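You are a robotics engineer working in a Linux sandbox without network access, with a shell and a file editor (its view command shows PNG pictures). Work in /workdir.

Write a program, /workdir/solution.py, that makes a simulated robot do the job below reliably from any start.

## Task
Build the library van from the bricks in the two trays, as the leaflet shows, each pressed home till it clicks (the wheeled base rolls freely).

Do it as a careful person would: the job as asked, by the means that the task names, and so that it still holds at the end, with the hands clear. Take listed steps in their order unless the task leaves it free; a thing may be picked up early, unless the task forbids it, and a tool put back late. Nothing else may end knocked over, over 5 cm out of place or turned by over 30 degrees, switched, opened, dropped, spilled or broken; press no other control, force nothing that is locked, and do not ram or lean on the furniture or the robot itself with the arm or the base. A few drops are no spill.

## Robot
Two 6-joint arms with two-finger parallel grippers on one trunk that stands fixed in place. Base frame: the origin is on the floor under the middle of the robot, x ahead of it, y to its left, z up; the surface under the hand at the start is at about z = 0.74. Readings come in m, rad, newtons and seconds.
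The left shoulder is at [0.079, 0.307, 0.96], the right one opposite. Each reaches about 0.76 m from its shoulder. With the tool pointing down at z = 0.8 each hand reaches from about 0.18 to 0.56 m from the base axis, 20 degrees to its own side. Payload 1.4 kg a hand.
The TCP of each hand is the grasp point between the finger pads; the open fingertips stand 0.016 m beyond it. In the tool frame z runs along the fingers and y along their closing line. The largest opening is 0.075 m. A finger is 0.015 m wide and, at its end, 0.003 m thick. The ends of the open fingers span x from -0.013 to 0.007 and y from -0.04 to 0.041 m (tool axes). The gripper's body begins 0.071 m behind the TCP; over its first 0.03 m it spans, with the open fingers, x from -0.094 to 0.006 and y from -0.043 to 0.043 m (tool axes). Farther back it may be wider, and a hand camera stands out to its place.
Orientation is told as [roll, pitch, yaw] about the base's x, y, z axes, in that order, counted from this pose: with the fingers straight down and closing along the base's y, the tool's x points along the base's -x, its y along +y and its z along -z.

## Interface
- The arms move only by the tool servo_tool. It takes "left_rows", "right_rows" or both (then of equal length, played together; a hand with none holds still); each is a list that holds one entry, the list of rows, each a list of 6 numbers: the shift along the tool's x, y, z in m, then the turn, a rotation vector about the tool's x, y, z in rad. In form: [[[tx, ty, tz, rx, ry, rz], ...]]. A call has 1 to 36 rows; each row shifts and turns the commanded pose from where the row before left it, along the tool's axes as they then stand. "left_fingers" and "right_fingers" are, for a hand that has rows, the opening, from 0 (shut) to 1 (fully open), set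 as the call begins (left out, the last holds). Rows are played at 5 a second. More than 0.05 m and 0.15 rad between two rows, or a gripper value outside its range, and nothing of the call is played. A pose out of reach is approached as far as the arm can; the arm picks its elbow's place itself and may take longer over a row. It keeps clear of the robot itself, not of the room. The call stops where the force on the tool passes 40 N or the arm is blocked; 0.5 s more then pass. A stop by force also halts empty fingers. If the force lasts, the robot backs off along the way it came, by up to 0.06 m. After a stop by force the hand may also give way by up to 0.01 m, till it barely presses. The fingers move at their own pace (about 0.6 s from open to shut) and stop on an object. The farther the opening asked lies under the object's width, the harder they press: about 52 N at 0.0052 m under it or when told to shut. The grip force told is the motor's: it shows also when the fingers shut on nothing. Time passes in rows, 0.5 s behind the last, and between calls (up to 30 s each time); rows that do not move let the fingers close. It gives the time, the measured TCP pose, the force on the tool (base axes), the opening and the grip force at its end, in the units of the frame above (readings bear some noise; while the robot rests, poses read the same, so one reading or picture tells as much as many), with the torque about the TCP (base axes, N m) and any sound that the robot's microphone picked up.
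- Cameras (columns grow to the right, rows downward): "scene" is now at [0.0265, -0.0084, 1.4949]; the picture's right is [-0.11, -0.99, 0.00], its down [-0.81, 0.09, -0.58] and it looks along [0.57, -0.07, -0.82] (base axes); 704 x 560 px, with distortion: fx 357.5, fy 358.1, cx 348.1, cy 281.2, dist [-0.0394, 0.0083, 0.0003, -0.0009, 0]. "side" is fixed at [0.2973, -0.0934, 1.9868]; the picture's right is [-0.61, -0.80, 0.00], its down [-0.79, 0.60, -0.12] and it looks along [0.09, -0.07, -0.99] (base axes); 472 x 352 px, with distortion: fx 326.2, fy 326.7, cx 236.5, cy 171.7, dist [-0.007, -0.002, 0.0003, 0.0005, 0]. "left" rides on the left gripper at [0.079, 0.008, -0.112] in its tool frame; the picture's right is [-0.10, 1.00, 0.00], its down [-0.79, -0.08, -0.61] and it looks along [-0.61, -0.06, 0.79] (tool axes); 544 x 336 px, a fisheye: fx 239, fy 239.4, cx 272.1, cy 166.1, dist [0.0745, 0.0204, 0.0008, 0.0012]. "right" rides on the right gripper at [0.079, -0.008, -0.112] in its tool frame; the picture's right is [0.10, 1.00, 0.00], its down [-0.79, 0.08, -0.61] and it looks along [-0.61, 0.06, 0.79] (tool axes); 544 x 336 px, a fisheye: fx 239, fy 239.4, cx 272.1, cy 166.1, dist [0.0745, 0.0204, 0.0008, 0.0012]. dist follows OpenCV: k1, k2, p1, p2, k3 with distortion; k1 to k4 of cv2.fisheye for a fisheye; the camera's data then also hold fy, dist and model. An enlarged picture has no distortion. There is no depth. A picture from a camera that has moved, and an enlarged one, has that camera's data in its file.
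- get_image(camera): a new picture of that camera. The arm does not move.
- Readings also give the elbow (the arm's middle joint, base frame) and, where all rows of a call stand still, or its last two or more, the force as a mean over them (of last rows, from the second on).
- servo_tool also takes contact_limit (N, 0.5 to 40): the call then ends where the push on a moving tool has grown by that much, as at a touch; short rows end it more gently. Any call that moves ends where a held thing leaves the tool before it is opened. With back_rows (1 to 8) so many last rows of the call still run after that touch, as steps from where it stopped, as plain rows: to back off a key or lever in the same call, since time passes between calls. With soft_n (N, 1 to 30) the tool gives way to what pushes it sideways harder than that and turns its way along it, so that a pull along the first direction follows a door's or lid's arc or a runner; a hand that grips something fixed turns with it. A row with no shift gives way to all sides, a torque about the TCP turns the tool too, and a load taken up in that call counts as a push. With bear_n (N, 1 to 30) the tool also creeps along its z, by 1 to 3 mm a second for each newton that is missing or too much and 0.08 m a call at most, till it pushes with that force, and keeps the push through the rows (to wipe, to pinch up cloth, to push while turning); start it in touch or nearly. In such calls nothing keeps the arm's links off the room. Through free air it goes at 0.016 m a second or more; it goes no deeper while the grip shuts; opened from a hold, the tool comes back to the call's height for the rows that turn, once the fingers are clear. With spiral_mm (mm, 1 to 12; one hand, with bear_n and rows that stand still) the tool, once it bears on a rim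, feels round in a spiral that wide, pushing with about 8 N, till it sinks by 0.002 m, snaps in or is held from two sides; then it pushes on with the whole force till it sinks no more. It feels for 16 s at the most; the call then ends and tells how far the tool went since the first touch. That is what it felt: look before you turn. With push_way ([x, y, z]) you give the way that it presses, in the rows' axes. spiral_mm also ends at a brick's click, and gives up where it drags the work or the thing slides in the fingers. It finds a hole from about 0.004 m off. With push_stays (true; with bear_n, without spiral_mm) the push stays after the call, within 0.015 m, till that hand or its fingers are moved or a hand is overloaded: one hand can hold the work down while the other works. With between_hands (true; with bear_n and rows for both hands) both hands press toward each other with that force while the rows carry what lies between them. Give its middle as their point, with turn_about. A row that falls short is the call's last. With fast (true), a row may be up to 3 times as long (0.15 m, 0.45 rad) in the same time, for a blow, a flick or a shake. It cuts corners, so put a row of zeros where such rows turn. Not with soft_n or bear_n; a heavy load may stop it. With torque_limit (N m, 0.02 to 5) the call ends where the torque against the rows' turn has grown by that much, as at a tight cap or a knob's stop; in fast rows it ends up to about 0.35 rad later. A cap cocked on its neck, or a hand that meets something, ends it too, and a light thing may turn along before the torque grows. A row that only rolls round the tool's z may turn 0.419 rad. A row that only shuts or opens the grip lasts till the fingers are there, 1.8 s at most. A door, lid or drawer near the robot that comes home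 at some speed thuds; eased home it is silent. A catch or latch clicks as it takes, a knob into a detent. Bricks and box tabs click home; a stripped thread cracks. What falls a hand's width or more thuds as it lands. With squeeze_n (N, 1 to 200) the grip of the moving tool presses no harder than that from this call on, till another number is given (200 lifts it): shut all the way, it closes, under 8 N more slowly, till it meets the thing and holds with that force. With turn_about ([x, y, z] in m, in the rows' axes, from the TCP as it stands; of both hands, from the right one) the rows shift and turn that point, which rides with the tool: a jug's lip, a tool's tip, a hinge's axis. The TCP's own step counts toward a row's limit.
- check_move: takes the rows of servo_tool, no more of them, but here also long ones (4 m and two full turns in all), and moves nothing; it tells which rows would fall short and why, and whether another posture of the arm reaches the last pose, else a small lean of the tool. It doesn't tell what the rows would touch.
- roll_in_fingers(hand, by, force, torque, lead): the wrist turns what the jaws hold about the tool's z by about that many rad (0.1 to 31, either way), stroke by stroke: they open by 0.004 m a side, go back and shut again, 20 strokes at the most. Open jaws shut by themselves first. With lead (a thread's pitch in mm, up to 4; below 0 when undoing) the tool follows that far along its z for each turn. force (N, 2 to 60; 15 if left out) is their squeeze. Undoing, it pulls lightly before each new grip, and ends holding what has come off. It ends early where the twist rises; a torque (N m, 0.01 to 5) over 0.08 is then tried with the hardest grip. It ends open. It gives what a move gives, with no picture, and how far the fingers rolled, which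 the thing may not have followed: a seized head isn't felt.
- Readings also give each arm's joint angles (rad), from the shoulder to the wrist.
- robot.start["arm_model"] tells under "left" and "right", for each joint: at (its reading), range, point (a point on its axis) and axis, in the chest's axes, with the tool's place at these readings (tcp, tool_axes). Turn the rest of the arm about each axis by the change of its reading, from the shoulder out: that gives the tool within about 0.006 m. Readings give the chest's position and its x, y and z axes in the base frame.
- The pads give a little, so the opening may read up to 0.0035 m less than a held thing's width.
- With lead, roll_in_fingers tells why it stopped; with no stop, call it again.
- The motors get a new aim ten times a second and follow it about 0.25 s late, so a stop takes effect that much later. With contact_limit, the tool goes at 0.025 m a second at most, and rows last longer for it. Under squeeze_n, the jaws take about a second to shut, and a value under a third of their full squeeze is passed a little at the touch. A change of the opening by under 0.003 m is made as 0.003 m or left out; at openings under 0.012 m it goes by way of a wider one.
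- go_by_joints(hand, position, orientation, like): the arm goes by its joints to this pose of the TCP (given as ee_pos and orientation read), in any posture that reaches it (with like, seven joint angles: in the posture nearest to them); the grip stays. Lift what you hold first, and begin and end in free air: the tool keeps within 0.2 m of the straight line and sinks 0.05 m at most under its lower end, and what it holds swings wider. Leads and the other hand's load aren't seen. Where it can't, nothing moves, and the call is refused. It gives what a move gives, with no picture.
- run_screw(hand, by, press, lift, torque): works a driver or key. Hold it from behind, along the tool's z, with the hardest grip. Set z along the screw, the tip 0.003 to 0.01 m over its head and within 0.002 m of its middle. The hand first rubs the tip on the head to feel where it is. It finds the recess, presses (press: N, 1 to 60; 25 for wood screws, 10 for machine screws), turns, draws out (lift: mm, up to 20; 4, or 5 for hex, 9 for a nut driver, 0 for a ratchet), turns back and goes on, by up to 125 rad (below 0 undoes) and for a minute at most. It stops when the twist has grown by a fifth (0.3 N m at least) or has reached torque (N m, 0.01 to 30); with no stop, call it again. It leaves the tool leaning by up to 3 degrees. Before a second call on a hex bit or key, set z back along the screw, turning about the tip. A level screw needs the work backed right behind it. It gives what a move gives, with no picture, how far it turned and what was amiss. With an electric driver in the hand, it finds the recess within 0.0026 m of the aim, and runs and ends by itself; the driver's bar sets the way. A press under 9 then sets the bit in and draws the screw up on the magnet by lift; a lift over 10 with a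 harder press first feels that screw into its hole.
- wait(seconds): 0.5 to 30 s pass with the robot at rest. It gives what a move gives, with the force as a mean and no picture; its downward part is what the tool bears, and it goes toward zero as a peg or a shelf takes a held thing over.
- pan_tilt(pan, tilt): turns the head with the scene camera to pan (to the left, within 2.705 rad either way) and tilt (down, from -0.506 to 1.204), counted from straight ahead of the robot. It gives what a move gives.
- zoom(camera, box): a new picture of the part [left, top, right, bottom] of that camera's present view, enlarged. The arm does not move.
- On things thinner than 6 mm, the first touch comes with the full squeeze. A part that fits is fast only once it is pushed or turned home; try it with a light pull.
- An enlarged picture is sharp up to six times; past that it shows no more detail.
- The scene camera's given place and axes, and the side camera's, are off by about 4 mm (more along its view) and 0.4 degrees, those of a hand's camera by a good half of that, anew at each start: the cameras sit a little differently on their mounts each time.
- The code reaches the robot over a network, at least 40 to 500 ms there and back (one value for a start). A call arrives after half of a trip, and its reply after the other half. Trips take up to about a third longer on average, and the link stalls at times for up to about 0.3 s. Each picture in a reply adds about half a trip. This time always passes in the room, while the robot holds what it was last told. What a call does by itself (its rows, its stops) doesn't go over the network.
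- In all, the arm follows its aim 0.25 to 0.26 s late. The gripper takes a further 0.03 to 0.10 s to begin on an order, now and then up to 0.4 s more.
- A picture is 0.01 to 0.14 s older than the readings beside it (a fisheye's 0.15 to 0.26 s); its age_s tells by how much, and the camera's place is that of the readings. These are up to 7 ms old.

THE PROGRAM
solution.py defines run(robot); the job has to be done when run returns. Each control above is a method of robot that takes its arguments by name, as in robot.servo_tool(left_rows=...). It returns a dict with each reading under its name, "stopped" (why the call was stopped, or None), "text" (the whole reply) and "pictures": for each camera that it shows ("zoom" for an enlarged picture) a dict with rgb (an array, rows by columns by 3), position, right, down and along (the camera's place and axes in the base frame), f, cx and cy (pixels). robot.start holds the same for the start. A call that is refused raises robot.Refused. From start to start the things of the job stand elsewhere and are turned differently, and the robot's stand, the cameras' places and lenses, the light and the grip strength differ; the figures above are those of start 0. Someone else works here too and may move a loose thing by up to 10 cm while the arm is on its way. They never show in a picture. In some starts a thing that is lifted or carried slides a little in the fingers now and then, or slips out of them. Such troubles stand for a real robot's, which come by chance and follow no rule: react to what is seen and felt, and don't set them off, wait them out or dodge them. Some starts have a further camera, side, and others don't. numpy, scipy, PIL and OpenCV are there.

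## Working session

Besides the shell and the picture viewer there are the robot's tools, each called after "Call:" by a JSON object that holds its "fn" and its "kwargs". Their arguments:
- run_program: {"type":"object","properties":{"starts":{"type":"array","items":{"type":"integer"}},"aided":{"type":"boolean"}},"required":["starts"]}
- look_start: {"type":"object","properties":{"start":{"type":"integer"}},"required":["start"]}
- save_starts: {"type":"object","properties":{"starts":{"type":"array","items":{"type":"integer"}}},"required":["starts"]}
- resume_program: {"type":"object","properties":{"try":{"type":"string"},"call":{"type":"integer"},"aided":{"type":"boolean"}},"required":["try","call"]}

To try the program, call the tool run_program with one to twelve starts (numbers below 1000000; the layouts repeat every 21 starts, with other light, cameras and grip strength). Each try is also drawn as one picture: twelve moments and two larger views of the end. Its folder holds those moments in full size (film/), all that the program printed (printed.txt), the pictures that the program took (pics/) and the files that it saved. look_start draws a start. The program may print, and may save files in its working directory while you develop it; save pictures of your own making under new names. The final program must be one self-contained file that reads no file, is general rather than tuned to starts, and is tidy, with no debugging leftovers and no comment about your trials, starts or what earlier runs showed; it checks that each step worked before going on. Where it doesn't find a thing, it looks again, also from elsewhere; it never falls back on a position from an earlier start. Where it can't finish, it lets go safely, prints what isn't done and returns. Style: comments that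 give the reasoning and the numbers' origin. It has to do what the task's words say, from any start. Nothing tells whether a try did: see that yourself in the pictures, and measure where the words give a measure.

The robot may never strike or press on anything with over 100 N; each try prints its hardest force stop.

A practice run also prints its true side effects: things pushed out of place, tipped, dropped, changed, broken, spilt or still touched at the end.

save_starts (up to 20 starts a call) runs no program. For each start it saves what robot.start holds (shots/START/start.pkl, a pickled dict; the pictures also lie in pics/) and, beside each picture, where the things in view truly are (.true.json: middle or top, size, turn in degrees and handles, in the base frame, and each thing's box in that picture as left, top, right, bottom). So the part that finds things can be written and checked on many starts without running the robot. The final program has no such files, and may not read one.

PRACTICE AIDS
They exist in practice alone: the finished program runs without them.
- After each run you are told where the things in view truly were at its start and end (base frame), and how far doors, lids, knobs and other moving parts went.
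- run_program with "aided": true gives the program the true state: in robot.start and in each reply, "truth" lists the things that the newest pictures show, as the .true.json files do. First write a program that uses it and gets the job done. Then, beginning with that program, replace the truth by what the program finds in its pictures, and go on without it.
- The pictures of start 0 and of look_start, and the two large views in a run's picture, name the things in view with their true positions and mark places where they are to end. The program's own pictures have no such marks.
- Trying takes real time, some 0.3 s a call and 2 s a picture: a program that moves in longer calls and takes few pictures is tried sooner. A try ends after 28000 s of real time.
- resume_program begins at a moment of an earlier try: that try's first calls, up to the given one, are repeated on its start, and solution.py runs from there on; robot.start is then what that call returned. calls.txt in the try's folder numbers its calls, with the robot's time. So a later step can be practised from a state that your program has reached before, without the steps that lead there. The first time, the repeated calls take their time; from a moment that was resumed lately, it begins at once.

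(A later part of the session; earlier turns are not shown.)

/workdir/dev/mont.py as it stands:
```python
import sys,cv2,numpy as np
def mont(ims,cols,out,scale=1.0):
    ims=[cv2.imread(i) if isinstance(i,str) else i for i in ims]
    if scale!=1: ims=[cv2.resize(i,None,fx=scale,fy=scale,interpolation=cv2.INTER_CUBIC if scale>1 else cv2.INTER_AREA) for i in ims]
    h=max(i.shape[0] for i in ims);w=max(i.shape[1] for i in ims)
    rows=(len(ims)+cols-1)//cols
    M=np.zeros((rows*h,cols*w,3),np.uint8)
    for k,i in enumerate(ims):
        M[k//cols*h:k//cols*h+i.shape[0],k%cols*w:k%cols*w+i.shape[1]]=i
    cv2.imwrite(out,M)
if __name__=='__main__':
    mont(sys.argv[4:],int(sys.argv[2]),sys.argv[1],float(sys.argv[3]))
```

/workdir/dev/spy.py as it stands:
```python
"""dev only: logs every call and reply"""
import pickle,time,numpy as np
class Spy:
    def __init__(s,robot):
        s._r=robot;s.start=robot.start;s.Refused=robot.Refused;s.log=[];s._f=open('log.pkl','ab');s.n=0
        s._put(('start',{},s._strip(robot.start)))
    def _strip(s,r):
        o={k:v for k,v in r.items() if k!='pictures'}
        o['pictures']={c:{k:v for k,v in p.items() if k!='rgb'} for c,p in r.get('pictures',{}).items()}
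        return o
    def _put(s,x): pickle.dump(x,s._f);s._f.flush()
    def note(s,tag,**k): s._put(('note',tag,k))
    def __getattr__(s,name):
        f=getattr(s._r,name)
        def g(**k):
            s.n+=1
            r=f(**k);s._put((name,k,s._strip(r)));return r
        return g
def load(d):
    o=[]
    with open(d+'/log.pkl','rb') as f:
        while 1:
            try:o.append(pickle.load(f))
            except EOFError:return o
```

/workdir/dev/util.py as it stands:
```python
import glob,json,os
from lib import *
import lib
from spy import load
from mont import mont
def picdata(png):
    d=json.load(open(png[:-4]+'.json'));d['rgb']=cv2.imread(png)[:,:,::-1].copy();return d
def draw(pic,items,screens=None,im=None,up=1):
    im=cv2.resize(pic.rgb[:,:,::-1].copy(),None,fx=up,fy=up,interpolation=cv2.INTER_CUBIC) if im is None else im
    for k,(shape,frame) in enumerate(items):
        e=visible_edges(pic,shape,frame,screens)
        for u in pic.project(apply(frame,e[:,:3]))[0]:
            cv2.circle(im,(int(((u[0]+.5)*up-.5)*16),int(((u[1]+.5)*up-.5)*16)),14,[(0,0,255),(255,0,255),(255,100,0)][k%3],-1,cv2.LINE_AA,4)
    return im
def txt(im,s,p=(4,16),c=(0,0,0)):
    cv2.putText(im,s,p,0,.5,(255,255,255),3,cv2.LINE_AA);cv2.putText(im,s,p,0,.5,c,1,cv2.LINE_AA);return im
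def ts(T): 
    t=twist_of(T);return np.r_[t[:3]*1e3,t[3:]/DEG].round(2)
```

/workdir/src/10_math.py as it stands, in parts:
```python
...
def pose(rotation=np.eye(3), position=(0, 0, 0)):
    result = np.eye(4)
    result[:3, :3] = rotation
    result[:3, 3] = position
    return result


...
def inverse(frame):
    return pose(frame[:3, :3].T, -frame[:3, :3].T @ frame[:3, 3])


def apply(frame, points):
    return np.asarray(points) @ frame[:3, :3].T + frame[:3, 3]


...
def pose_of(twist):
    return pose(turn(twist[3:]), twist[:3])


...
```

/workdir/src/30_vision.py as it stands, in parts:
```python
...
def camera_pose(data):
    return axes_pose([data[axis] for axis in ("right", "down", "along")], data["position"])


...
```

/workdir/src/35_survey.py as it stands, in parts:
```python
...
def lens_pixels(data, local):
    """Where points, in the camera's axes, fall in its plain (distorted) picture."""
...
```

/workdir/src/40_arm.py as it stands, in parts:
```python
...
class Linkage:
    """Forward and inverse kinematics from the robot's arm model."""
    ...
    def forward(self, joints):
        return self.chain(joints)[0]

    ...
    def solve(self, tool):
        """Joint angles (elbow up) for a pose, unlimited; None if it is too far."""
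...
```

Call:
{"fn": "run_program", "kwargs": {"starts": [0,21]}}

```text
start 0: the program ran to its end; ended at 173 s after 54 calls; force stops 0; side effects: none; picture: runs/019_start0/film.png
truly, at the start (base frame, m): black wheeled base middle [0.611, -0.098, 0.758], turned 94.0 degrees; teal two-by-four brick middle [0.582, -0.46, 0.758], turned 59.0 degrees; teal two-by-four brick middle [0.58, -0.373, 0.758], turned -9.0 degrees; teal two-by-four brick middle [0.625, 0.245, 0.758], turned -83.0 degrees; teal two-by-four sloped brick middle [0.401, -0.141, 0.752], turned 25.0 degrees; red one-by-two brick middle [0.523, 0.302, 0.758], turned -158.0 degrees; yellow one-by-two brick middle [0.516, 0.121, 0.758], turned 61.0 degrees; blue one-by-two brick middle [0.63, 0.037, 0.752], turned -172.0 degrees; green one-by-two brick middle [0.489, -0.436, 0.758], turned 102.0 degrees; purple one-by-two brick middle [0.352, -0.217, 0.752], turned -141.0 degrees; orange one-by-two brick middle [0.387, 0.195, 0.758], turned -40.0 degrees; white one-by-two window frame middle [0.425, 0.003, 0.761], turned 48.0 degrees; white one-by-two window frame middle [0.364, -0.58, 0.761], turned 34.0 degrees; white one-by-four window frame middle [0.526, -0.212, 0.761], turned 90.0 degrees; white one-by-four window frame middle [0.33, -0.471, 0.761], turned -45.0 degrees; teal two-by-four building plate middle [0.393, 0.423, 0.745], turned 144.0 degrees
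truly, at the end (base frame, m): black wheeled base middle [0.611, -0.098, 0.758], turned 94.0 degrees; teal two-by-four brick middle [0.582, -0.46, 0.758], turned 59.0 degrees; teal two-by-four brick middle [0.58, -0.373, 0.758], turned -9.0 degrees; teal two-by-four brick middle [0.625, 0.245, 0.758], turned -83.0 degrees; teal two-by-four sloped brick middle [0.401, -0.141, 0.752], turned 25.0 degrees; red one-by-two brick middle [0.523, 0.302, 0.758], turned -158.0 degrees; yellow one-by-two brick middle [0.516, 0.121, 0.758], turned 61.0 degrees; blue one-by-two brick middle [0.63, 0.037, 0.752], turned -172.0 degrees; green one-by-two brick middle [0.489, -0.436, 0.758], turned 102.0 degrees; purple one-by-two brick middle [0.352, -0.217, 0.752], turned -141.0 degrees; orange one-by-two brick middle [0.387, 0.195, 0.758], turned -40.0 degrees; white one-by-two window frame middle [0.425, 0.003, 0.761], turned 48.0 degrees; white one-by-two window frame middle [0.364, -0.58, 0.761], turned 34.0 degrees; white one-by-four window frame middle [0.526, -0.212, 0.761], turned 90.0 degrees; white one-by-four window frame middle [0.33, -0.471, 0.761], turned -45.0 degrees; teal two-by-four building plate middle [0.393, 0.423, 0.745], turned 144.0 degrees

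start 21: the program ran to its end; ended at 158 s after 54 calls; force stops 0; side effects: none; picture: runs/019_start21/film.png
truly, at the start (base frame, m): black wheeled base middle [0.611, -0.098, 0.758], turned 94.0 degrees; teal two-by-four brick middle [0.582, -0.46, 0.758], turned 59.0 degrees; teal two-by-four brick middle [0.58, -0.373, 0.758], turned -9.0 degrees; teal two-by-four brick middle [0.625, 0.245, 0.758], turned -83.0 degrees; teal two-by-four sloped brick middle [0.401, -0.141, 0.752], turned 25.0 degrees; red one-by-two brick middle [0.523, 0.302, 0.758], turned -158.0 degrees; yellow one-by-two brick middle [0.516, 0.121, 0.758], turned 61.0 degrees; blue one-by-two brick middle [0.63, 0.037, 0.752], turned -172.0 degrees; green one-by-two brick middle [0.489, -0.436, 0.758], turned 102.0 degrees; purple one-by-two brick middle [0.352, -0.217, 0.752], turned -141.0 degrees; orange one-by-two brick middle [0.387, 0.195, 0.758], turned -40.0 degrees; white one-by-two window frame middle [0.425, 0.003, 0.761], turned 48.0 degrees; white one-by-two window frame middle [0.364, -0.58, 0.761], turned 34.0 degrees; white one-by-four window frame middle [0.526, -0.212, 0.761], turned 90.0 degrees; white one-by-four window frame middle [0.33, -0.471, 0.761], turned -45.0 degrees; teal two-by-four building plate middle [0.393, 0.423, 0.745], turned 144.0 degrees
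truly, at the end (base frame, m): black wheeled base middle [0.611, -0.098, 0.758], turned 94.0 degrees; teal two-by-four brick middle [0.582, -0.46, 0.758], turned 59.0 degrees; teal two-by-four brick middle [0.58, -0.373, 0.758], turned -9.0 degrees; teal two-by-four brick middle [0.625, 0.245, 0.758], turned -83.0 degrees; teal two-by-four sloped brick middle [0.401, -0.141, 0.752], turned 25.0 degrees; red one-by-two brick middle [0.523, 0.302, 0.758], turned -158.0 degrees; yellow one-by-two brick middle [0.516, 0.121, 0.758], turned 61.0 degrees; blue one-by-two brick middle [0.63, 0.037, 0.752], turned -172.0 degrees; green one-by-two brick middle [0.511, -0.383, 0.758], turned 103.0 degrees; purple one-by-two brick middle [0.352, -0.217, 0.752], turned -141.0 degrees; orange one-by-two brick middle [0.387, 0.195, 0.758], turned -40.0 degrees; white one-by-two window frame middle [0.425, 0.003, 0.761], turned 48.0 degrees; white one-by-two window frame middle [0.364, -0.58, 0.761], turned 34.0 degrees; white one-by-four window frame middle [0.526, -0.212, 0.761], turned 90.0 degrees; white one-by-four window frame middle [0.33, -0.471, 0.761], turned -45.0 degrees; teal two-by-four building plate middle [0.393, 0.423, 0.745], turned 144.0 degrees
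```

```bash
cd /workdir && cat runs/019_start*/notes.txt | cut -d' ' -f2-
```

```text
sync t=0.9 real=0.489 moved=[0 0 0 0 0 0] keys=['stopped', 'text', 'time', 'chest position', 'chest axes', 'head pan, tilt', 'pictures']
sync t=2 real=0.547 moved=[-2 0 0 0 0 0] keys=['stopped', 'text', 'time', 'chest position', 'chest axes', 'head pan, tilt', 'pictures']
('left', 0.25) centre=[0.1 -2.5 -1.2 -1 -0.1 0.7] half=[6.8 16.4 14.5 10.9 12.4 9.9] sd=[1 2.5 2.2 2.4 0.6 0.5]
('left', 0.33) centre=[2.7 -3.2 1.2 -4.4 -0.3 2.9] half=[7.4 19.4 15.1 11.9 13.2 8.7] sd=[1.7 2.1 3.4 2.2 1.9 1.8]
('left', 0.4) centre=[3.3 -6.2 3.9 -3.7 1.8 3] half=[7 22.9 13.4 13.7 12.6 8.9] sd=[1.1 2.2 3 4 2.2 1.6]
('left', 0.46) centre=[1.5 -18.3 22.2 -12.5 -0 0.4] half=[7.3 24.5 8.9 12.9 12.5 10.4] sd=[1.3 5.6 6.9 3.8 1.5 1.5]
('left', 0.58) centre=[2.5 -12 8.8 -4.9 1.3 0.7] half=[5.1 29 14.3 18.4 11.5 10.1] sd=[1 1.2 3.1 3.6 2.8 1.3]
('right', 0.25) centre=[-0.6 1 -4.5 0.6 -0.4 -0.5] half=[8.7 14.9 12.6 12.5 12.7 11] sd=[1.6 1.1 1 1.4 2.4 1.5]
('right', 0.33) centre=[-0.2 -1.4 -4.1 0 1.6 0.4] half=[8.7 19.4 14.3 10.8 13.1 12.1] sd=[2.2 3.4 4.6 4.4 1.9 2.8]
('right', 0.4) centre=[0.5 -2.3 -2.8 -0.9 -0.3 1.1] half=[7.6 23.2 15.8 10.8 12 11] sd=[1.1 1.6 1.7 2 2 2.9]
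('right', 0.46) centre=[-0.6 -2.4 -1 0.9 1.1 1.3] half=[6.8 25.3 10.4 11.5 11.5 10.6] sd=[1.3 2.8 5.1 3.8 1.2 1.2]
('right', 0.58) centre=[-0.3 -3.3 -1.9 -3.3 2.6 -0.1] half=[7.2 28.7 17.7 16.9 12.3 10.7] sd=[0.3 1.8 3.1 2.1 1.4 1.4]
sync t=0.8 real=0.381 moved=[0 0 0 0 0 0] keys=['stopped', 'text', 'time', 'chest position', 'chest axes', 'head pan, tilt', 'pictures']
sync t=1.6 real=0.385 moved=[-2 0 0 0 0 0] keys=['stopped', 'text', 'time', 'chest position', 'chest axes', 'head pan, tilt', 'pictures']
('left', 0.25) centre=[0.6 -1.1 -2.8 -1.6 -0 1] half=[6.3 15.9 13.5 10.7 11.7 9.1] sd=[1.8 1.7 1.7 1.6 0.8 1.7]
('left', 0.33) centre=[1.7 -2.2 -0.2 -4.1 -0.6 2.9] half=[6.1 18.9 13.6 11.6 11.6 8.9] sd=[1.8 2.7 1.6 1.5 2 2]
('left', 0.4) centre=[1 -5.2 3.2 -4.6 1.3 1.5] half=[7.2 22.5 14.2 11.7 12.8 8.8] sd=[1.8 3.1 1.7 2.8 1.4 1.6]
('left', 0.46) centre=[0.5 -13.3 18.1 -12.5 1.7 0.3] half=[5.8 26.1 11.8 13.1 11.4 10.3] sd=[1.5 6.1 10.2 6.1 1.7 1.1]
('left', 0.58) centre=[2.1 -6.6 2.9 -3.6 3.2 1.2] half=[6 29.5 17.9 16.9 11.9 10.2] sd=[1.1 1.9 3.5 3 2.7 1.4]
('right', 0.25) centre=[-1.1 -0.5 -2.1 -0.9 -1 -1.3] half=[7.8 14.2 12.2 11.6 12.1 10.9] sd=[0.6 2.3 3.1 2.3 0.9 1.2]
('right', 0.33) centre=[-2.3 -3.5 -0.6 -2.4 0.7 -1.9] half=[9.1 17.7 12.7 12.2 13.4 10.3] sd=[0.8 3 4.5 3.9 1.2 0.8]
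('right', 0.4) centre=[-1.3 -1 -4.8 -1.1 -0.4 0.1] half=[8.1 21.6 15.8 11.2 13.1 12] sd=[0.7 2.4 3.2 2.3 1.8 2.3]
('right', 0.46) centre=[-0.9 -3.1 -2.5 0.8 -1.2 0.2] half=[6.2 24.2 9.3 13.3 10.3 9.9] sd=[1.2 4.3 6.8 3.1 1 0.9]
('right', 0.58) centre=[0.4 -5.1 -2.1 -2.2 2.3 -1.3] half=[7.2 27.7 15.9 18.1 11.8 12.1] sd=[0.8 1.5 3.3 2.1 1.6 1.3]
```

```bash
cd /workdir && cat > dev/a10.py <<'EOF'
import sys; sys.path.insert(0,'/workdir/dev')
from util import *
L=load('runs/018_start0');st=L[0][2]
for h in('left','right'):
  link=Linkage(st,h)
  for nd in((9,9),(4,4),(4,3),(5,4)):
    T=link.forward(np.array(st[h+'_joint angles'])[JOINTS]-SAG);R=[]
    for l in L:
        if l[0]=='servo_tool' and h+'_rows' in l[1]:
            for r in l[1][h+'_rows'][0]: T=T@pose_of(np.r_[np.round(r[:3],nd[0]),np.round(r[3:],nd[1])])
            if 'left_rows' in l[1] and 'right_rows' in l[1]:
                o=l[2];ee=link.solve(pose(Rotation.from_euler('xyz',o[h+'_orientation']).as_matrix()@FINGERS_DOWN,o[h+'_ee_pos']))
                R.append(link.solve(T)-np.array(o[h+'_joint angles'])[JOINTS])
    R=np.array(R).reshape(2,6,6,6)*1e3
    print(h,nd,np.sqrt(R.var(2,ddof=1).mean(1)).round(1).tolist())
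    if nd==(9,9): print(R[1,:2].round(0).astype(int)[...,1:4].tolist())
EOF
python3 dev/a10.py
```

```text
left (9, 9) [[1.5, 2.2, 2.7, 2.2, 1.8, 2.6], [1.7, 3.1, 4.3, 2.9, 2.2, 2.3]]
[[[20, -26, -9], [23, -28, -4], [19, -25, -7], [22, -30, -4], [24, -31, -8], [25, -33, -6]], [[-27, 1, 14], [-31, 2, 15], [-19, -10, 22], [-24, -7, 22], [-28, -1, 16], [-25, -8, 19]]]
left (4, 4) [[1.4, 2.1, 2.7, 2.2, 1.8, 2.5], [1.7, 3.1, 4.3, 2.8, 2.2, 2.3]]
left (4, 3) [[2.4, 2.4, 3.2, 3.1, 3.8, 3.1], [2.1, 3.4, 4.7, 3.3, 3.9, 2.3]]
left (5, 4) [[1.5, 2.2, 2.7, 2.2, 1.8, 2.6], [1.7, 3.1, 4.3, 2.8, 2.2, 2.3]]
right (9, 9) [[1.9, 1.9, 2.0, 1.7, 2.1, 2.9], [1.1, 2.5, 4.2, 4.1, 1.7, 2.0]]
[[[21, -33, -6], [23, -37, 1], [23, -34, -8], [21, -25, -16], [24, -33, -6], [23, -32, -9]], [[-29, 3, 6], [-26, 4, 9], [-22, -4, 13], [-29, 4, 10], [-27, -5, 15], [-25, -6, 17]]]
right (4, 4) [[1.9, 1.9, 2.0, 1.7, 2.1, 2.9], [1.1, 2.5, 4.1, 4.2, 1.7, 2.0]]
right (4, 3) [[2.2, 2.5, 2.4, 2.7, 3.9, 3.2], [1.8, 2.8, 4.4, 4.4, 3.8, 2.3]]
right (5, 4) [[1.9, 1.9, 2.0, 1.7, 2.1, 2.9], [1.1, 2.6, 4.2, 4.1, 1.7, 1.9]]
```

```bash
cd /workdir && cat > dev/a11.py <<'EOF'
import sys; sys.path.insert(0,'/workdir/dev')
from util import *
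ims=[]
for s in range(20):
    d=picdata(glob.glob(f'shots/{s}/pics/*scene.png')[0])
    x,y=np.meshgrid(np.arange(.85,.18,-.004),np.arange(.8,-.8,-.004),indexing='ij')
    local=apply(inverse(camera_pose(d)),np.dstack([x,y,np.full_like(x,TABLE+.005)]))
    im=cv2.remap(d['rgb'][:,:,::-1].copy(),lens_pixels(d,local).astype(np.float32),None,cv2.INTER_LINEAR)
    for sy in(.3,-.3):
        for r,c in((.38,(0,160,0)),(.48,(0,0,255))): cv2.circle(im,(int((.8-sy)/.004),int((.85-.06)/.004)),int(r/.004),c,1,cv2.LINE_AA)
    ims.append(txt(im,str(s)))
mont(ims,4,'dev/m1.png')
EOF
python3 dev/a11.py
```

```text
(no output)
```

View /workdir/dev/m1.png

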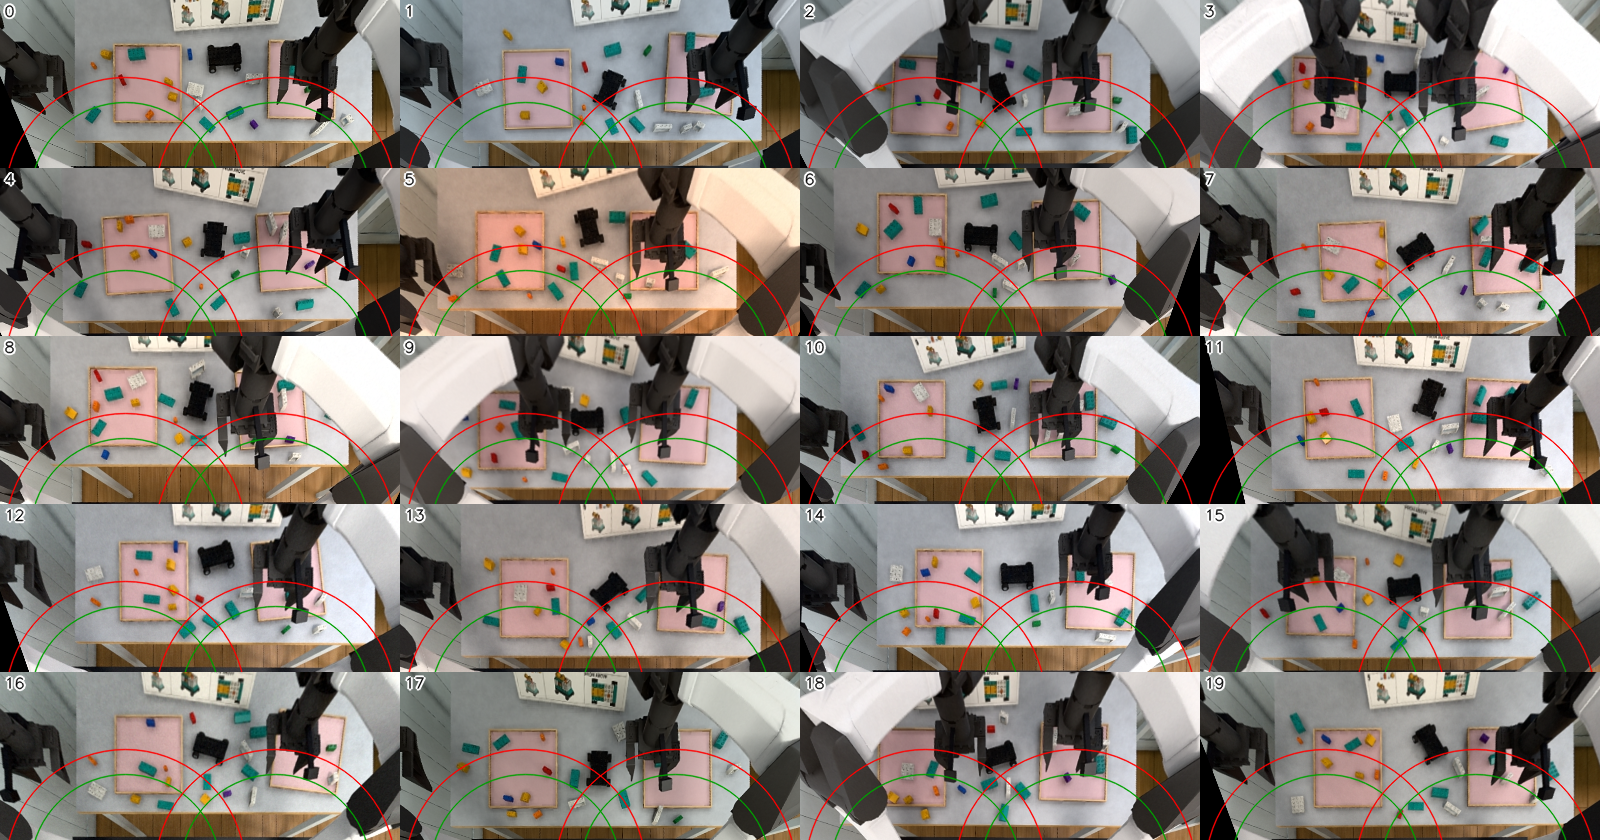

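```bash
cd /workdir && ls -la . src dev && wc -l src/*.py && cat src/10_math.py src/20_shapes.py src/25_gripper.py
```

```text
.:
total 36
drwxr-xr-x  8 agent agent 4096 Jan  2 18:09 .
drwxr-xr-x 22 root  root  4096 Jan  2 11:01 ..
drwxr-xr-x  3 agent agent 4096 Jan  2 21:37 dev
drwxr-xr-x  2 agent agent 4096 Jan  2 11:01 pics
drwxr-xr-x 30 agent agent 4096 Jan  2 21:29 runs
drwxr-xr-x 22 agent agent 4096 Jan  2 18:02 shots
-rw-r--r--  1 agent agent 1828 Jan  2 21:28 solution.py
drwxr-xr-x  2 agent agent 4096 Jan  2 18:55 src
drwxr-xr-x  3 agent agent 4096 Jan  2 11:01 start0

dev:
total 215096
drwxr-xr-x 3 agent agent      4096 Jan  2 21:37 .
drwxr-xr-x 8 agent agent      4096 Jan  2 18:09 ..
drwxr-xr-x 2 agent agent      4096 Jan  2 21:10 __pycache__
-rw-r--r-- 1 agent agent       879 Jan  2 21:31 a10.py
-rw-r--r-- 1 agent agent       640 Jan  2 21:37 a11.py
-rw-r--r-- 1 agent agent      1272 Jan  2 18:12 a2.py
-rw-r--r-- 1 agent agent      1162 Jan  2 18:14 a3.py
-rw-r--r-- 1 agent agent      1072 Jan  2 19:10 a4.py
-rw-r--r-- 1 agent agent       887 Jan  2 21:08 a5.py
-rw-r--r-- 1 agent agent      1802 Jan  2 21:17 a6.py
-rw-r--r-- 1 agent agent       910 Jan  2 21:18 a7.py
-rw-r--r-- 1 agent agent      1092 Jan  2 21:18 a8.py
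-rw-r--r-- 1 agent agent       770 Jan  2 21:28 a9.py
-rw-r--r-- 1 agent agent   1487856 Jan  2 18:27 b3.png
-rw-r--r-- 1 agent agent   1415388 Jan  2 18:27 b5.png
-rw-r--r-- 1 agent agent      3199 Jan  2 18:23 c1.pkl
-rw-r--r-- 1 agent agent      1449 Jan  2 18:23 c1.py
-rw-r--r-- 1 agent agent      1833 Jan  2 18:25 c2.py
-rw-r--r-- 1 agent agent    209285 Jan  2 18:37 c3.pkl
-rw-r--r-- 1 agent agent      1042 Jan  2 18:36 c3.py
-rw-r--r-- 1 agent agent      2504 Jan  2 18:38 c4.py
-rw-r--r-- 1 agent agent      3931 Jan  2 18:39 c5.py
-rw-r--r-- 1 agent agent      1342 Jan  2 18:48 c6.py
-rw-r--r-- 1 agent agent       873 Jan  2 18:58 c7.py
-rw-r--r-- 1 agent agent      2211 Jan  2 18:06 e1.py
-rw-r--r-- 1 agent agent      1134 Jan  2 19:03 e10.py
-rw-r--r-- 1 agent agent      1357 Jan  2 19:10 e11.py
-rw-r--r-- 1 agent agent      1305 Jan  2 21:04 e12.py
-rw-r--r-- 1 agent agent       811 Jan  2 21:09 e13.py
-rw-r--r-- 1 agent agent       616 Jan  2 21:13 e14.py
-rw-r--r-- 1 agent agent      1706 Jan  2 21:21 e15.py
-rw-r--r-- 1 agent agent      1465 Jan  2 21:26 e16.py
-rw-r--r-- 1 agent agent      1828 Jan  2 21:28 e17.py
-rw-r--r-- 1 agent agent      1428 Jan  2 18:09 e2.py
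-rw-r--r-- 1 agent agent      1098 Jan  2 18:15 e3.py
-rw-r--r-- 1 agent agent      2549 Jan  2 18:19 e4.py
-rw-r--r-- 1 agent agent      2183 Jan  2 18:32 e5.py
-rw-r--r-- 1 agent agent       892 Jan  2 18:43 e6.py
-rw-r--r-- 1 agent agent      1614 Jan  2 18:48 e7.py
-rw-r--r-- 1 agent agent      2799 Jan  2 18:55 e8.py
-rw-r--r-- 1 agent agent      1057 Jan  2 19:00 e9.py
-rw-r--r-- 1 agent agent      1323 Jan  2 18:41 f1.py
-rw-r--r-- 1 agent agent       531 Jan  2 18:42 f2.py
-rw-r--r-- 1 agent agent       641 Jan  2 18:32 h.py
-rw-r--r-- 1 agent agent 156321801 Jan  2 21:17 items.pkl
-rw-r--r-- 1 agent agent      1533 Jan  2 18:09 kin0.py
-rw-r--r-- 1 agent agent      1325 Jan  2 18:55 lib.py
-rw-r--r-- 1 agent agent   2370388 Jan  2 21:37 m1.png
-rw-r--r-- 1 agent agent   2561691 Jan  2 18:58 m2.png
-rw-r--r-- 1 agent agent       625 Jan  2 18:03 mont.py
-rw-r--r-- 1 agent agent   7858410 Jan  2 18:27 mosaic0.pkl
-rw-r--r-- 1 agent agent   9944283 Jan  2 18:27 mosaic1.pkl
-rw-r--r-- 1 agent agent  10820955 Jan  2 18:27 mosaic3.pkl
-rw-r--r-- 1 agent agent  10705818 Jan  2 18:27 mosaic5.pkl
-rw-r--r-- 1 agent agent   6783438 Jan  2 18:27 mosaic6.pkl
-rw-r--r-- 1 agent agent   9540903 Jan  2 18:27 mosaic8.pkl
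-rw-r--r-- 1 agent agent      1263 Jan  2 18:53 p1.py
-rw-r--r-- 1 agent agent       901 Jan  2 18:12 plot.py
-rw-r--r-- 1 agent agent      1126 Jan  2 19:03 r9.py
-rw-r--r-- 1 agent agent      2218 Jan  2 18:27 s1.py
-rw-r--r-- 1 agent agent      1822 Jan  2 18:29 s2.py
-rw-r--r-- 1 agent agent       892 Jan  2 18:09 spy.py
-rw-r--r-- 1 agent agent       527 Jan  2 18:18 t1.py
-rw-r--r-- 1 agent agent       881 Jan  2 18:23 util.py

src:
total 96
drwxr-xr-x 2 agent agent  4096 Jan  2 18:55 .
drwxr-xr-x 8 agent agent  4096 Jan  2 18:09 ..
-rw-r--r-- 1 agent agent  1669 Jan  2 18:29 10_math.py
-rw-r--r-- 1 agent agent  9882 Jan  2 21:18 20_shapes.py
-rw-r--r-- 1 agent agent  1653 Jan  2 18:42 25_gripper.py
-rw-r--r-- 1 agent agent  9523 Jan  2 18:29 30_vision.py
-rw-r--r-- 1 agent agent 14124 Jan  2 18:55 35_survey.py
-rw-r--r-- 1 agent agent  8395 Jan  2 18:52 40_arm.py
-rw-r--r-- 1 agent agent  6824 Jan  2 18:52 45_hand.py
-rw-r--r-- 1 agent agent  5508 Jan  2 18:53 50_plan.py
-rw-r--r-- 1 agent agent  8694 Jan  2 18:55 60_work.py
   75 src/10_math.py
  211 src/20_shapes.py
   33 src/25_gripper.py
  183 src/30_vision.py
  276 src/35_survey.py
  169 src/40_arm.py
  134 src/45_hand.py
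  110 src/50_plan.py
  172 src/60_work.py
 1363 total
import copy
import itertools
import math

import cv2
import numpy as np
from scipy.spatial import ConvexHull
from scipy.spatial.transform import Rotation

MM = 0.001
DEG = math.pi / 180


# ---------------------------------------------------------------------------
# Poses (4 x 4 matrices)
# ---------------------------------------------------------------------------

def turn(vector):
    """Rotation matrix of a rotation vector."""
    return cv2.Rodrigues(np.asarray(vector, float))[0]


def turn_vector(matrix):
    return Rotation.from_matrix(matrix).as_rotvec()


def pose(rotation=np.eye(3), position=(0, 0, 0)):
    result = np.eye(4)
    result[:3, :3] = rotation
    result[:3, 3] = position
    return result


def shift(x=0.0, y=0.0, z=0.0):
    return pose(position=(x, y, z))


def spin(x=0.0, y=0.0, z=0.0):
    return pose(turn((x, y, z)))


def flat(x, y, z, yaw):
    """Pose of something that stands level."""
    return pose(turn((0, 0, yaw)), (x, y, z))


def inverse(frame):
    return pose(frame[:3, :3].T, -frame[:3, :3].T @ frame[:3, 3])


def apply(frame, points):
    return np.asarray(points) @ frame[:3, :3].T + frame[:3, 3]


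def twist_of(frame):
    """Shift and rotation vector of a pose, as six numbers."""
    return np.r_[frame[:3, 3], turn_vector(frame[:3, :3])]


def pose_of(twist):
    return pose(turn(twist[3:]), twist[:3])


def yaw_of(frame):
    return math.atan2(frame[1, 0], frame[0, 0])


def wrap(angle):
    return (angle + math.pi) % (2 * math.pi) - math.pi


def axes_pose(axes, position):
    """Pose from three rounded axes."""
    return pose(Rotation.from_matrix(np.array(axes, float).T).as_matrix(), position)


# ---------------------------------------------------------------------------
# Models of the parts. Their measures come from fitting them to close-ups.
# A part's frame lies in the middle of its underside, x along its longer side
# (on a sloped brick: down the slope).
# ---------------------------------------------------------------------------

PITCH = 16 * MM
BRICK_HEIGHT = 19.2 * MM
PLATE_HEIGHT = 6.4 * MM
DIM = dict(gap=0.2, stud_r=4.65, stud_hole=2.9, stud_h=4.35, toe=6.6, post=4.8, sill=6.0, lintel=6.0,
           deck=32.2, deck_t=9.6, axle=48.8, axle_z=14.2, wheel_r=14.15, wheel_in=33.0, wheel_out=46.2, hub=7.7,
           round_r=7.8, keel=15.5, keel_x=60.0, keel_y=29.5, h=19.2, ph=6.4, wh=38.4)


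def half_spaces(corners):
    """Rows (n, d) of the planes n.p + d <= 0 that bound the corners' hull."""
    planes = ConvexHull(corners).equations
    return planes[np.unique(planes.round(5) + 0.0, axis=0, return_index=True)[1]]


def box_corners(low, high):
    return np.array(list(itertools.product(*zip(low, high))), float)


class Solids:
    """Convex bodies, for hiding and collision tests."""

    def __init__(self, hulls=()):
        self.hulls = [np.asarray(hull) for hull in hulls]
        planes = [half_spaces(hull) for hull in self.hulls]
        count = max([len(p) for p in planes], default=1)
        self.planes = np.array([np.resize(p, (count, 4)) for p in planes]).reshape(-1, count, 4)

    def moved(self, frame):
        other = Solids()
        other.hulls = [apply(frame, hull) for hull in self.hulls]
        other.planes = self.planes @ inverse(frame)
        return other

    def __add__(self, more):
        both = Solids()
        both.hulls = self.hulls + more.hulls
        count = max(self.planes.shape[1], more.planes.shape[1])
        both.planes = np.concatenate([p[:, np.arange(count) % p.shape[1]]
                                      for p in (self.planes, more.planes)])
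        return both

    def distance(self, points):
        """A lower bound of each point's distance from the bodies; negative inside."""
        if not self.hulls:
            return np.full(len(points), np.inf)
        return (self.planes[..., :3] @ points.T + self.planes[..., 3:]).max(1).min(0)

    def hide(self, points, eye, grow=-0.15 * MM):
        """Which points cannot be seen from the eye."""
        hidden = np.zeros(len(points), bool)
        for planes in self.planes:
            at_point = planes[:, :3] @ points.T + (planes[:, 3:] - grow)
            at_eye = (planes[:, :3] @ eye + planes[:, 3] - grow)[:, None]
            crossing = at_point / (at_point - at_eye + 1e-15)
            enter = np.where(at_point > 0, np.where(at_eye > 0, 2, crossing), 0).max(0)
            leave = np.where(at_eye > 0, crossing, 1).min(0)
            hidden |= enter < leave
        return hidden


def line(start, end):
    """Points along an edge, each followed by the edge's direction; corners are left out."""
    start, end = np.array(start, float), np.array(end, float)
    length = np.linalg.norm(end - start)
    count = max(1, int(length / (2 * MM)))
    along = (np.arange(count)[:, None] + 0.75) / (count + 0.5)
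    return np.hstack([start + along * (end - start), np.tile((end - start) / length, (count, 1))])


def ring(centre, radius, axis=2, count=16):
    """The same for a circle about one of the three axes."""
    angle = (np.arange(count) + 0.5) * 2 * math.pi / count
    first, second = np.eye(3)[(axis + 1) % 3], np.eye(3)[(axis + 2) % 3]
    cos, sin = np.cos(angle)[:, None], np.sin(angle)[:, None]
    return np.hstack([centre + radius * (cos * first + sin * second), cos * second - sin * first])


def prism(profile, low, high):
    """Corners and edges of an (x, z) outline drawn out along y."""
    ends = [[(x, y, z) for x, z in profile] for y in (low, high)]
    edges = [line(a, b) for a, b in zip(*ends)]
    edges += [line(end[i - 1], end[i]) for end in ends for i in range(len(end))]
    return np.array(ends[0] + ends[1]), np.vstack(edges)


def rectangle(half, bottom, top):
    return [(-half, bottom), (half, bottom), (half, top), (-half, top)]


class Shape:
    """Something rigid: its bodies, their edges, and its cylinders (two ends and a radius)."""

    def __init__(self, hulls, edges, studs=(), barrels=()):
        self.bare_edges = np.vstack(edges)
        self.studs = np.array(studs, float).reshape(-1, 3)
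        self.barrels = list(barrels)
        self.bodies = Solids(hulls)
        radius, hole, up = DIM["stud_r"] * MM, DIM["stud_hole"] * MM, np.array([0, 0, DIM["stud_h"] * MM])
        stud = np.vstack([ring(up, radius), ring(up, hole), ring(0 * up, radius, count=12)])
        self.edges = np.vstack([self.bare_edges] + [stud + np.r_[at, 0, 0, 0] for at in self.studs])
        knob = Solids([np.vstack([ring(z, radius, count=8)[:, :3] for z in (0 * up, up)])])
        self.solids = sum((knob.moved(pose(position=at)) for at in self.studs), self.bodies)
        self.corners = np.vstack(self.solids.hulls)
        self.low, self.high = self.corners.min(0), self.corners.max(0)
        self.middle = (self.low + self.high) / 2

    def moved(self, frame):
        other = object.__new__(Shape)
        other.bare_edges, other.edges = (np.hstack([apply(frame, e[:, :3]), e[:, 3:] @ frame[:3, :3].T])
                                         for e in (self.bare_edges, self.edges))
        other.studs, other.corners = apply(frame, self.studs), apply(frame, self.corners)
        other.barrels = [(apply(frame, a), apply(frame, b), r) for a, b, r in self.barrels]
        other.bodies, other.solids = self.bodies.moved(frame), self.solids.moved(frame)
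        other.low, other.high = other.corners.min(0), other.corners.max(0)
        other.middle = (other.low + other.high) / 2
        return other

    def joined(self, other):
        """Both as one, without the studs and edges that they cover."""
        bodies = self.bodies + other.bodies
        studs = np.vstack([self.studs, other.studs])
        studs = studs[bodies.distance(studs + (0, 0, 2 * MM)) > 0]
        edges = np.vstack([self.bare_edges[other.bodies.distance(self.bare_edges[:, :3]) > 0.45 * MM],
                           other.bare_edges])
        return Shape(bodies.hulls, [edges], studs, self.barrels + other.barrels)

    def seen_from(self, eye):
        """The edge points, with the cylinders' outlines, that show from there."""
        edges = [self.edges]
        for start, end, radius in self.barrels:
            side = np.cross(end - start, eye - start)
            side *= radius / (np.linalg.norm(side) + 1e-12)
            edges += [line(start + s, end + s) for s in (side, -side)]
        edges = np.vstack(edges)
        return edges[~self.solids.hide(edges[:, :3], eye)]


def stud_grid(columns, rows, height):
    return [((i - (columns - 1) / 2) * PITCH, (j - (rows - 1) / 2) * PITCH, height)
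            for i in range(columns) for j in range(rows)]


def half_width(studs):
    return studs * PITCH / 2 - DIM["gap"] * MM


def make_brick(columns, rows, height):
    hull, edges = prism(rectangle(half_width(columns), 0, height), -half_width(rows), half_width(rows))
    return Shape([hull], [edges], stud_grid(columns, rows, height))


def make_slope(rows):
    half, height = half_width(2), DIM["h"] * MM
    profile = [(-half, 0), (half, 0), (half, DIM["toe"] * MM), (0, height), (-half, height)]
    hull, edges = prism(profile, -half_width(rows), half_width(rows))
    return Shape([hull], [edges], stud_grid(2, rows, height)[:rows])


def make_window(columns):
    half, depth, height = half_width(columns), half_width(1), DIM["wh"] * MM
    inner, sill, lintel = half - DIM["post"] * MM, DIM["sill"] * MM, height - DIM["lintel"] * MM
    bars = [box_corners((a, -depth, c), (b, depth, d)) for a, b, c, d in (
        (-half, half, 0, sill), (-half, half, lintel, height),
        (-half, -inner, 0, height), (inner, half, 0, height))]
    edges = [prism(profile, -depth, depth)[1]
             for profile in (rectangle(half, 0, height), rectangle(inner, sill, lintel))]
    return Shape(bars, edges, stud_grid(columns, 1, height))


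def make_round():
    radius, ends = DIM["round_r"] * MM, np.array([(0, 0, 0), (0, 0, DIM["h"] * MM)])
    rims = [ring(end, radius, count=24) for end in ends]
    return Shape([np.vstack([ring(end, radius, count=12)[:, :3] for end in ends])], rims,
                 ends[1:], [(ends[0], ends[1], radius)])


def make_base():
    D = {k: v * MM for k, v in DIM.items()}
    deck, edges = prism(rectangle(half_width(8), D["deck"] - D["deck_t"], D["deck"]),
                        -half_width(4), half_width(4))
    keel, keel_edges = prism(rectangle(D["keel_x"], D["keel"], D["deck"] - D["deck_t"]), -D["keel_y"], D["keel_y"])
    hulls, edges, barrels = [deck, keel], [edges, keel_edges[keel_edges[:, 2] < D["deck"] - D["deck_t"] - MM]], []
    for x, side in itertools.product((-D["axle"], D["axle"]), (-1, 1)):
        ends = np.array([(x, side * y, D["axle_z"]) for y in (D["wheel_in"], D["wheel_out"])])
        hulls.append(np.vstack([ring(end, D["wheel_r"], 1, 14)[:, :3] for end in ends]))
        edges += [ring(end, D["wheel_r"], 1, 32) for end in ends] + [ring(ends[1], D["hub"], 1, 20)]
        barrels.append((ends[0], ends[1], D["wheel_r"]))
    return Shape(hulls, edges, stud_grid(8, 4, D["deck"]), barrels)


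MAKERS = {
    "base": make_base,
    "brick 2x4": lambda: make_brick(4, 2, DIM["h"] * MM),
    "brick 1x2": lambda: make_brick(2, 1, DIM["h"] * MM),
    "plate 2x4": lambda: make_brick(4, 2, DIM["ph"] * MM),
    "plate 3x4": lambda: make_brick(4, 3, DIM["ph"] * MM),
    "slope 2x4": lambda: make_slope(4),
    "slope 2x2": lambda: make_slope(2),
    "window 1x2": lambda: make_window(2),
    "window 1x4": lambda: make_window(4),
    "round 1x1": make_round,
}
SHAPES = {name: make() for name, make in MAKERS.items()}


# ---------------------------------------------------------------------------
# The gripper, in the tool's axes
# ---------------------------------------------------------------------------

FULL_OPENING = 0.075
FINGERTIP = 16 * MM
# Sections of a finger in mm: distance behind its tip, thickness, and how far it
# reaches along -x. It ends at x = 6 on the camera's side. Measured with the
# other hand's camera.
FINGER = np.array([(0, 3, 7), (15, 5.5, 21), (28, 10, 33), (55, 26, 58), (87, 26, 88)]) * MM
FINGER_FRONT = 6 * MM
HOUSING = [box_corners((-0.094, -0.052, -0.10), (0.008, 0.052, -0.071)),
           box_corners((-0.078, -0.034, -0.20), (-0.01, 0.034, -0.10)),
           box_corners((-0.01, -0.014, -0.128), (0.07, 0.014, -0.112)),     # the camera's stalk
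           box_corners((0.066, -0.026, -0.138), (0.104, 0.026, -0.102))]    # the camera


def finger_sections(opening, side):
    """Four corners for each section: inner front, outer front, outer back, inner back."""
    return np.array([[(x, side * (opening / 2 + y), FINGERTIP - behind)
                      for x, y in ((FINGER_FRONT, 0), (FINGER_FRONT, thick), (-back, thick), (-back, 0))]
                     for behind, thick, back in FINGER])


def make_fingers(opening):
    hulls, edges = [], []
    for side in (-1, 1):
        sections = finger_sections(opening, side)
        hulls += [np.vstack(pair) for pair in zip(sections, sections[1:])]
        edges += [line(a[corner], b[corner]) for a, b in zip(sections[:2], sections[1:]) for corner in (1, 3)]
        edges += [line(sections[0, 0], sections[0, corner]) for corner in (1, 3)]
    return Shape(hulls, edges)
```

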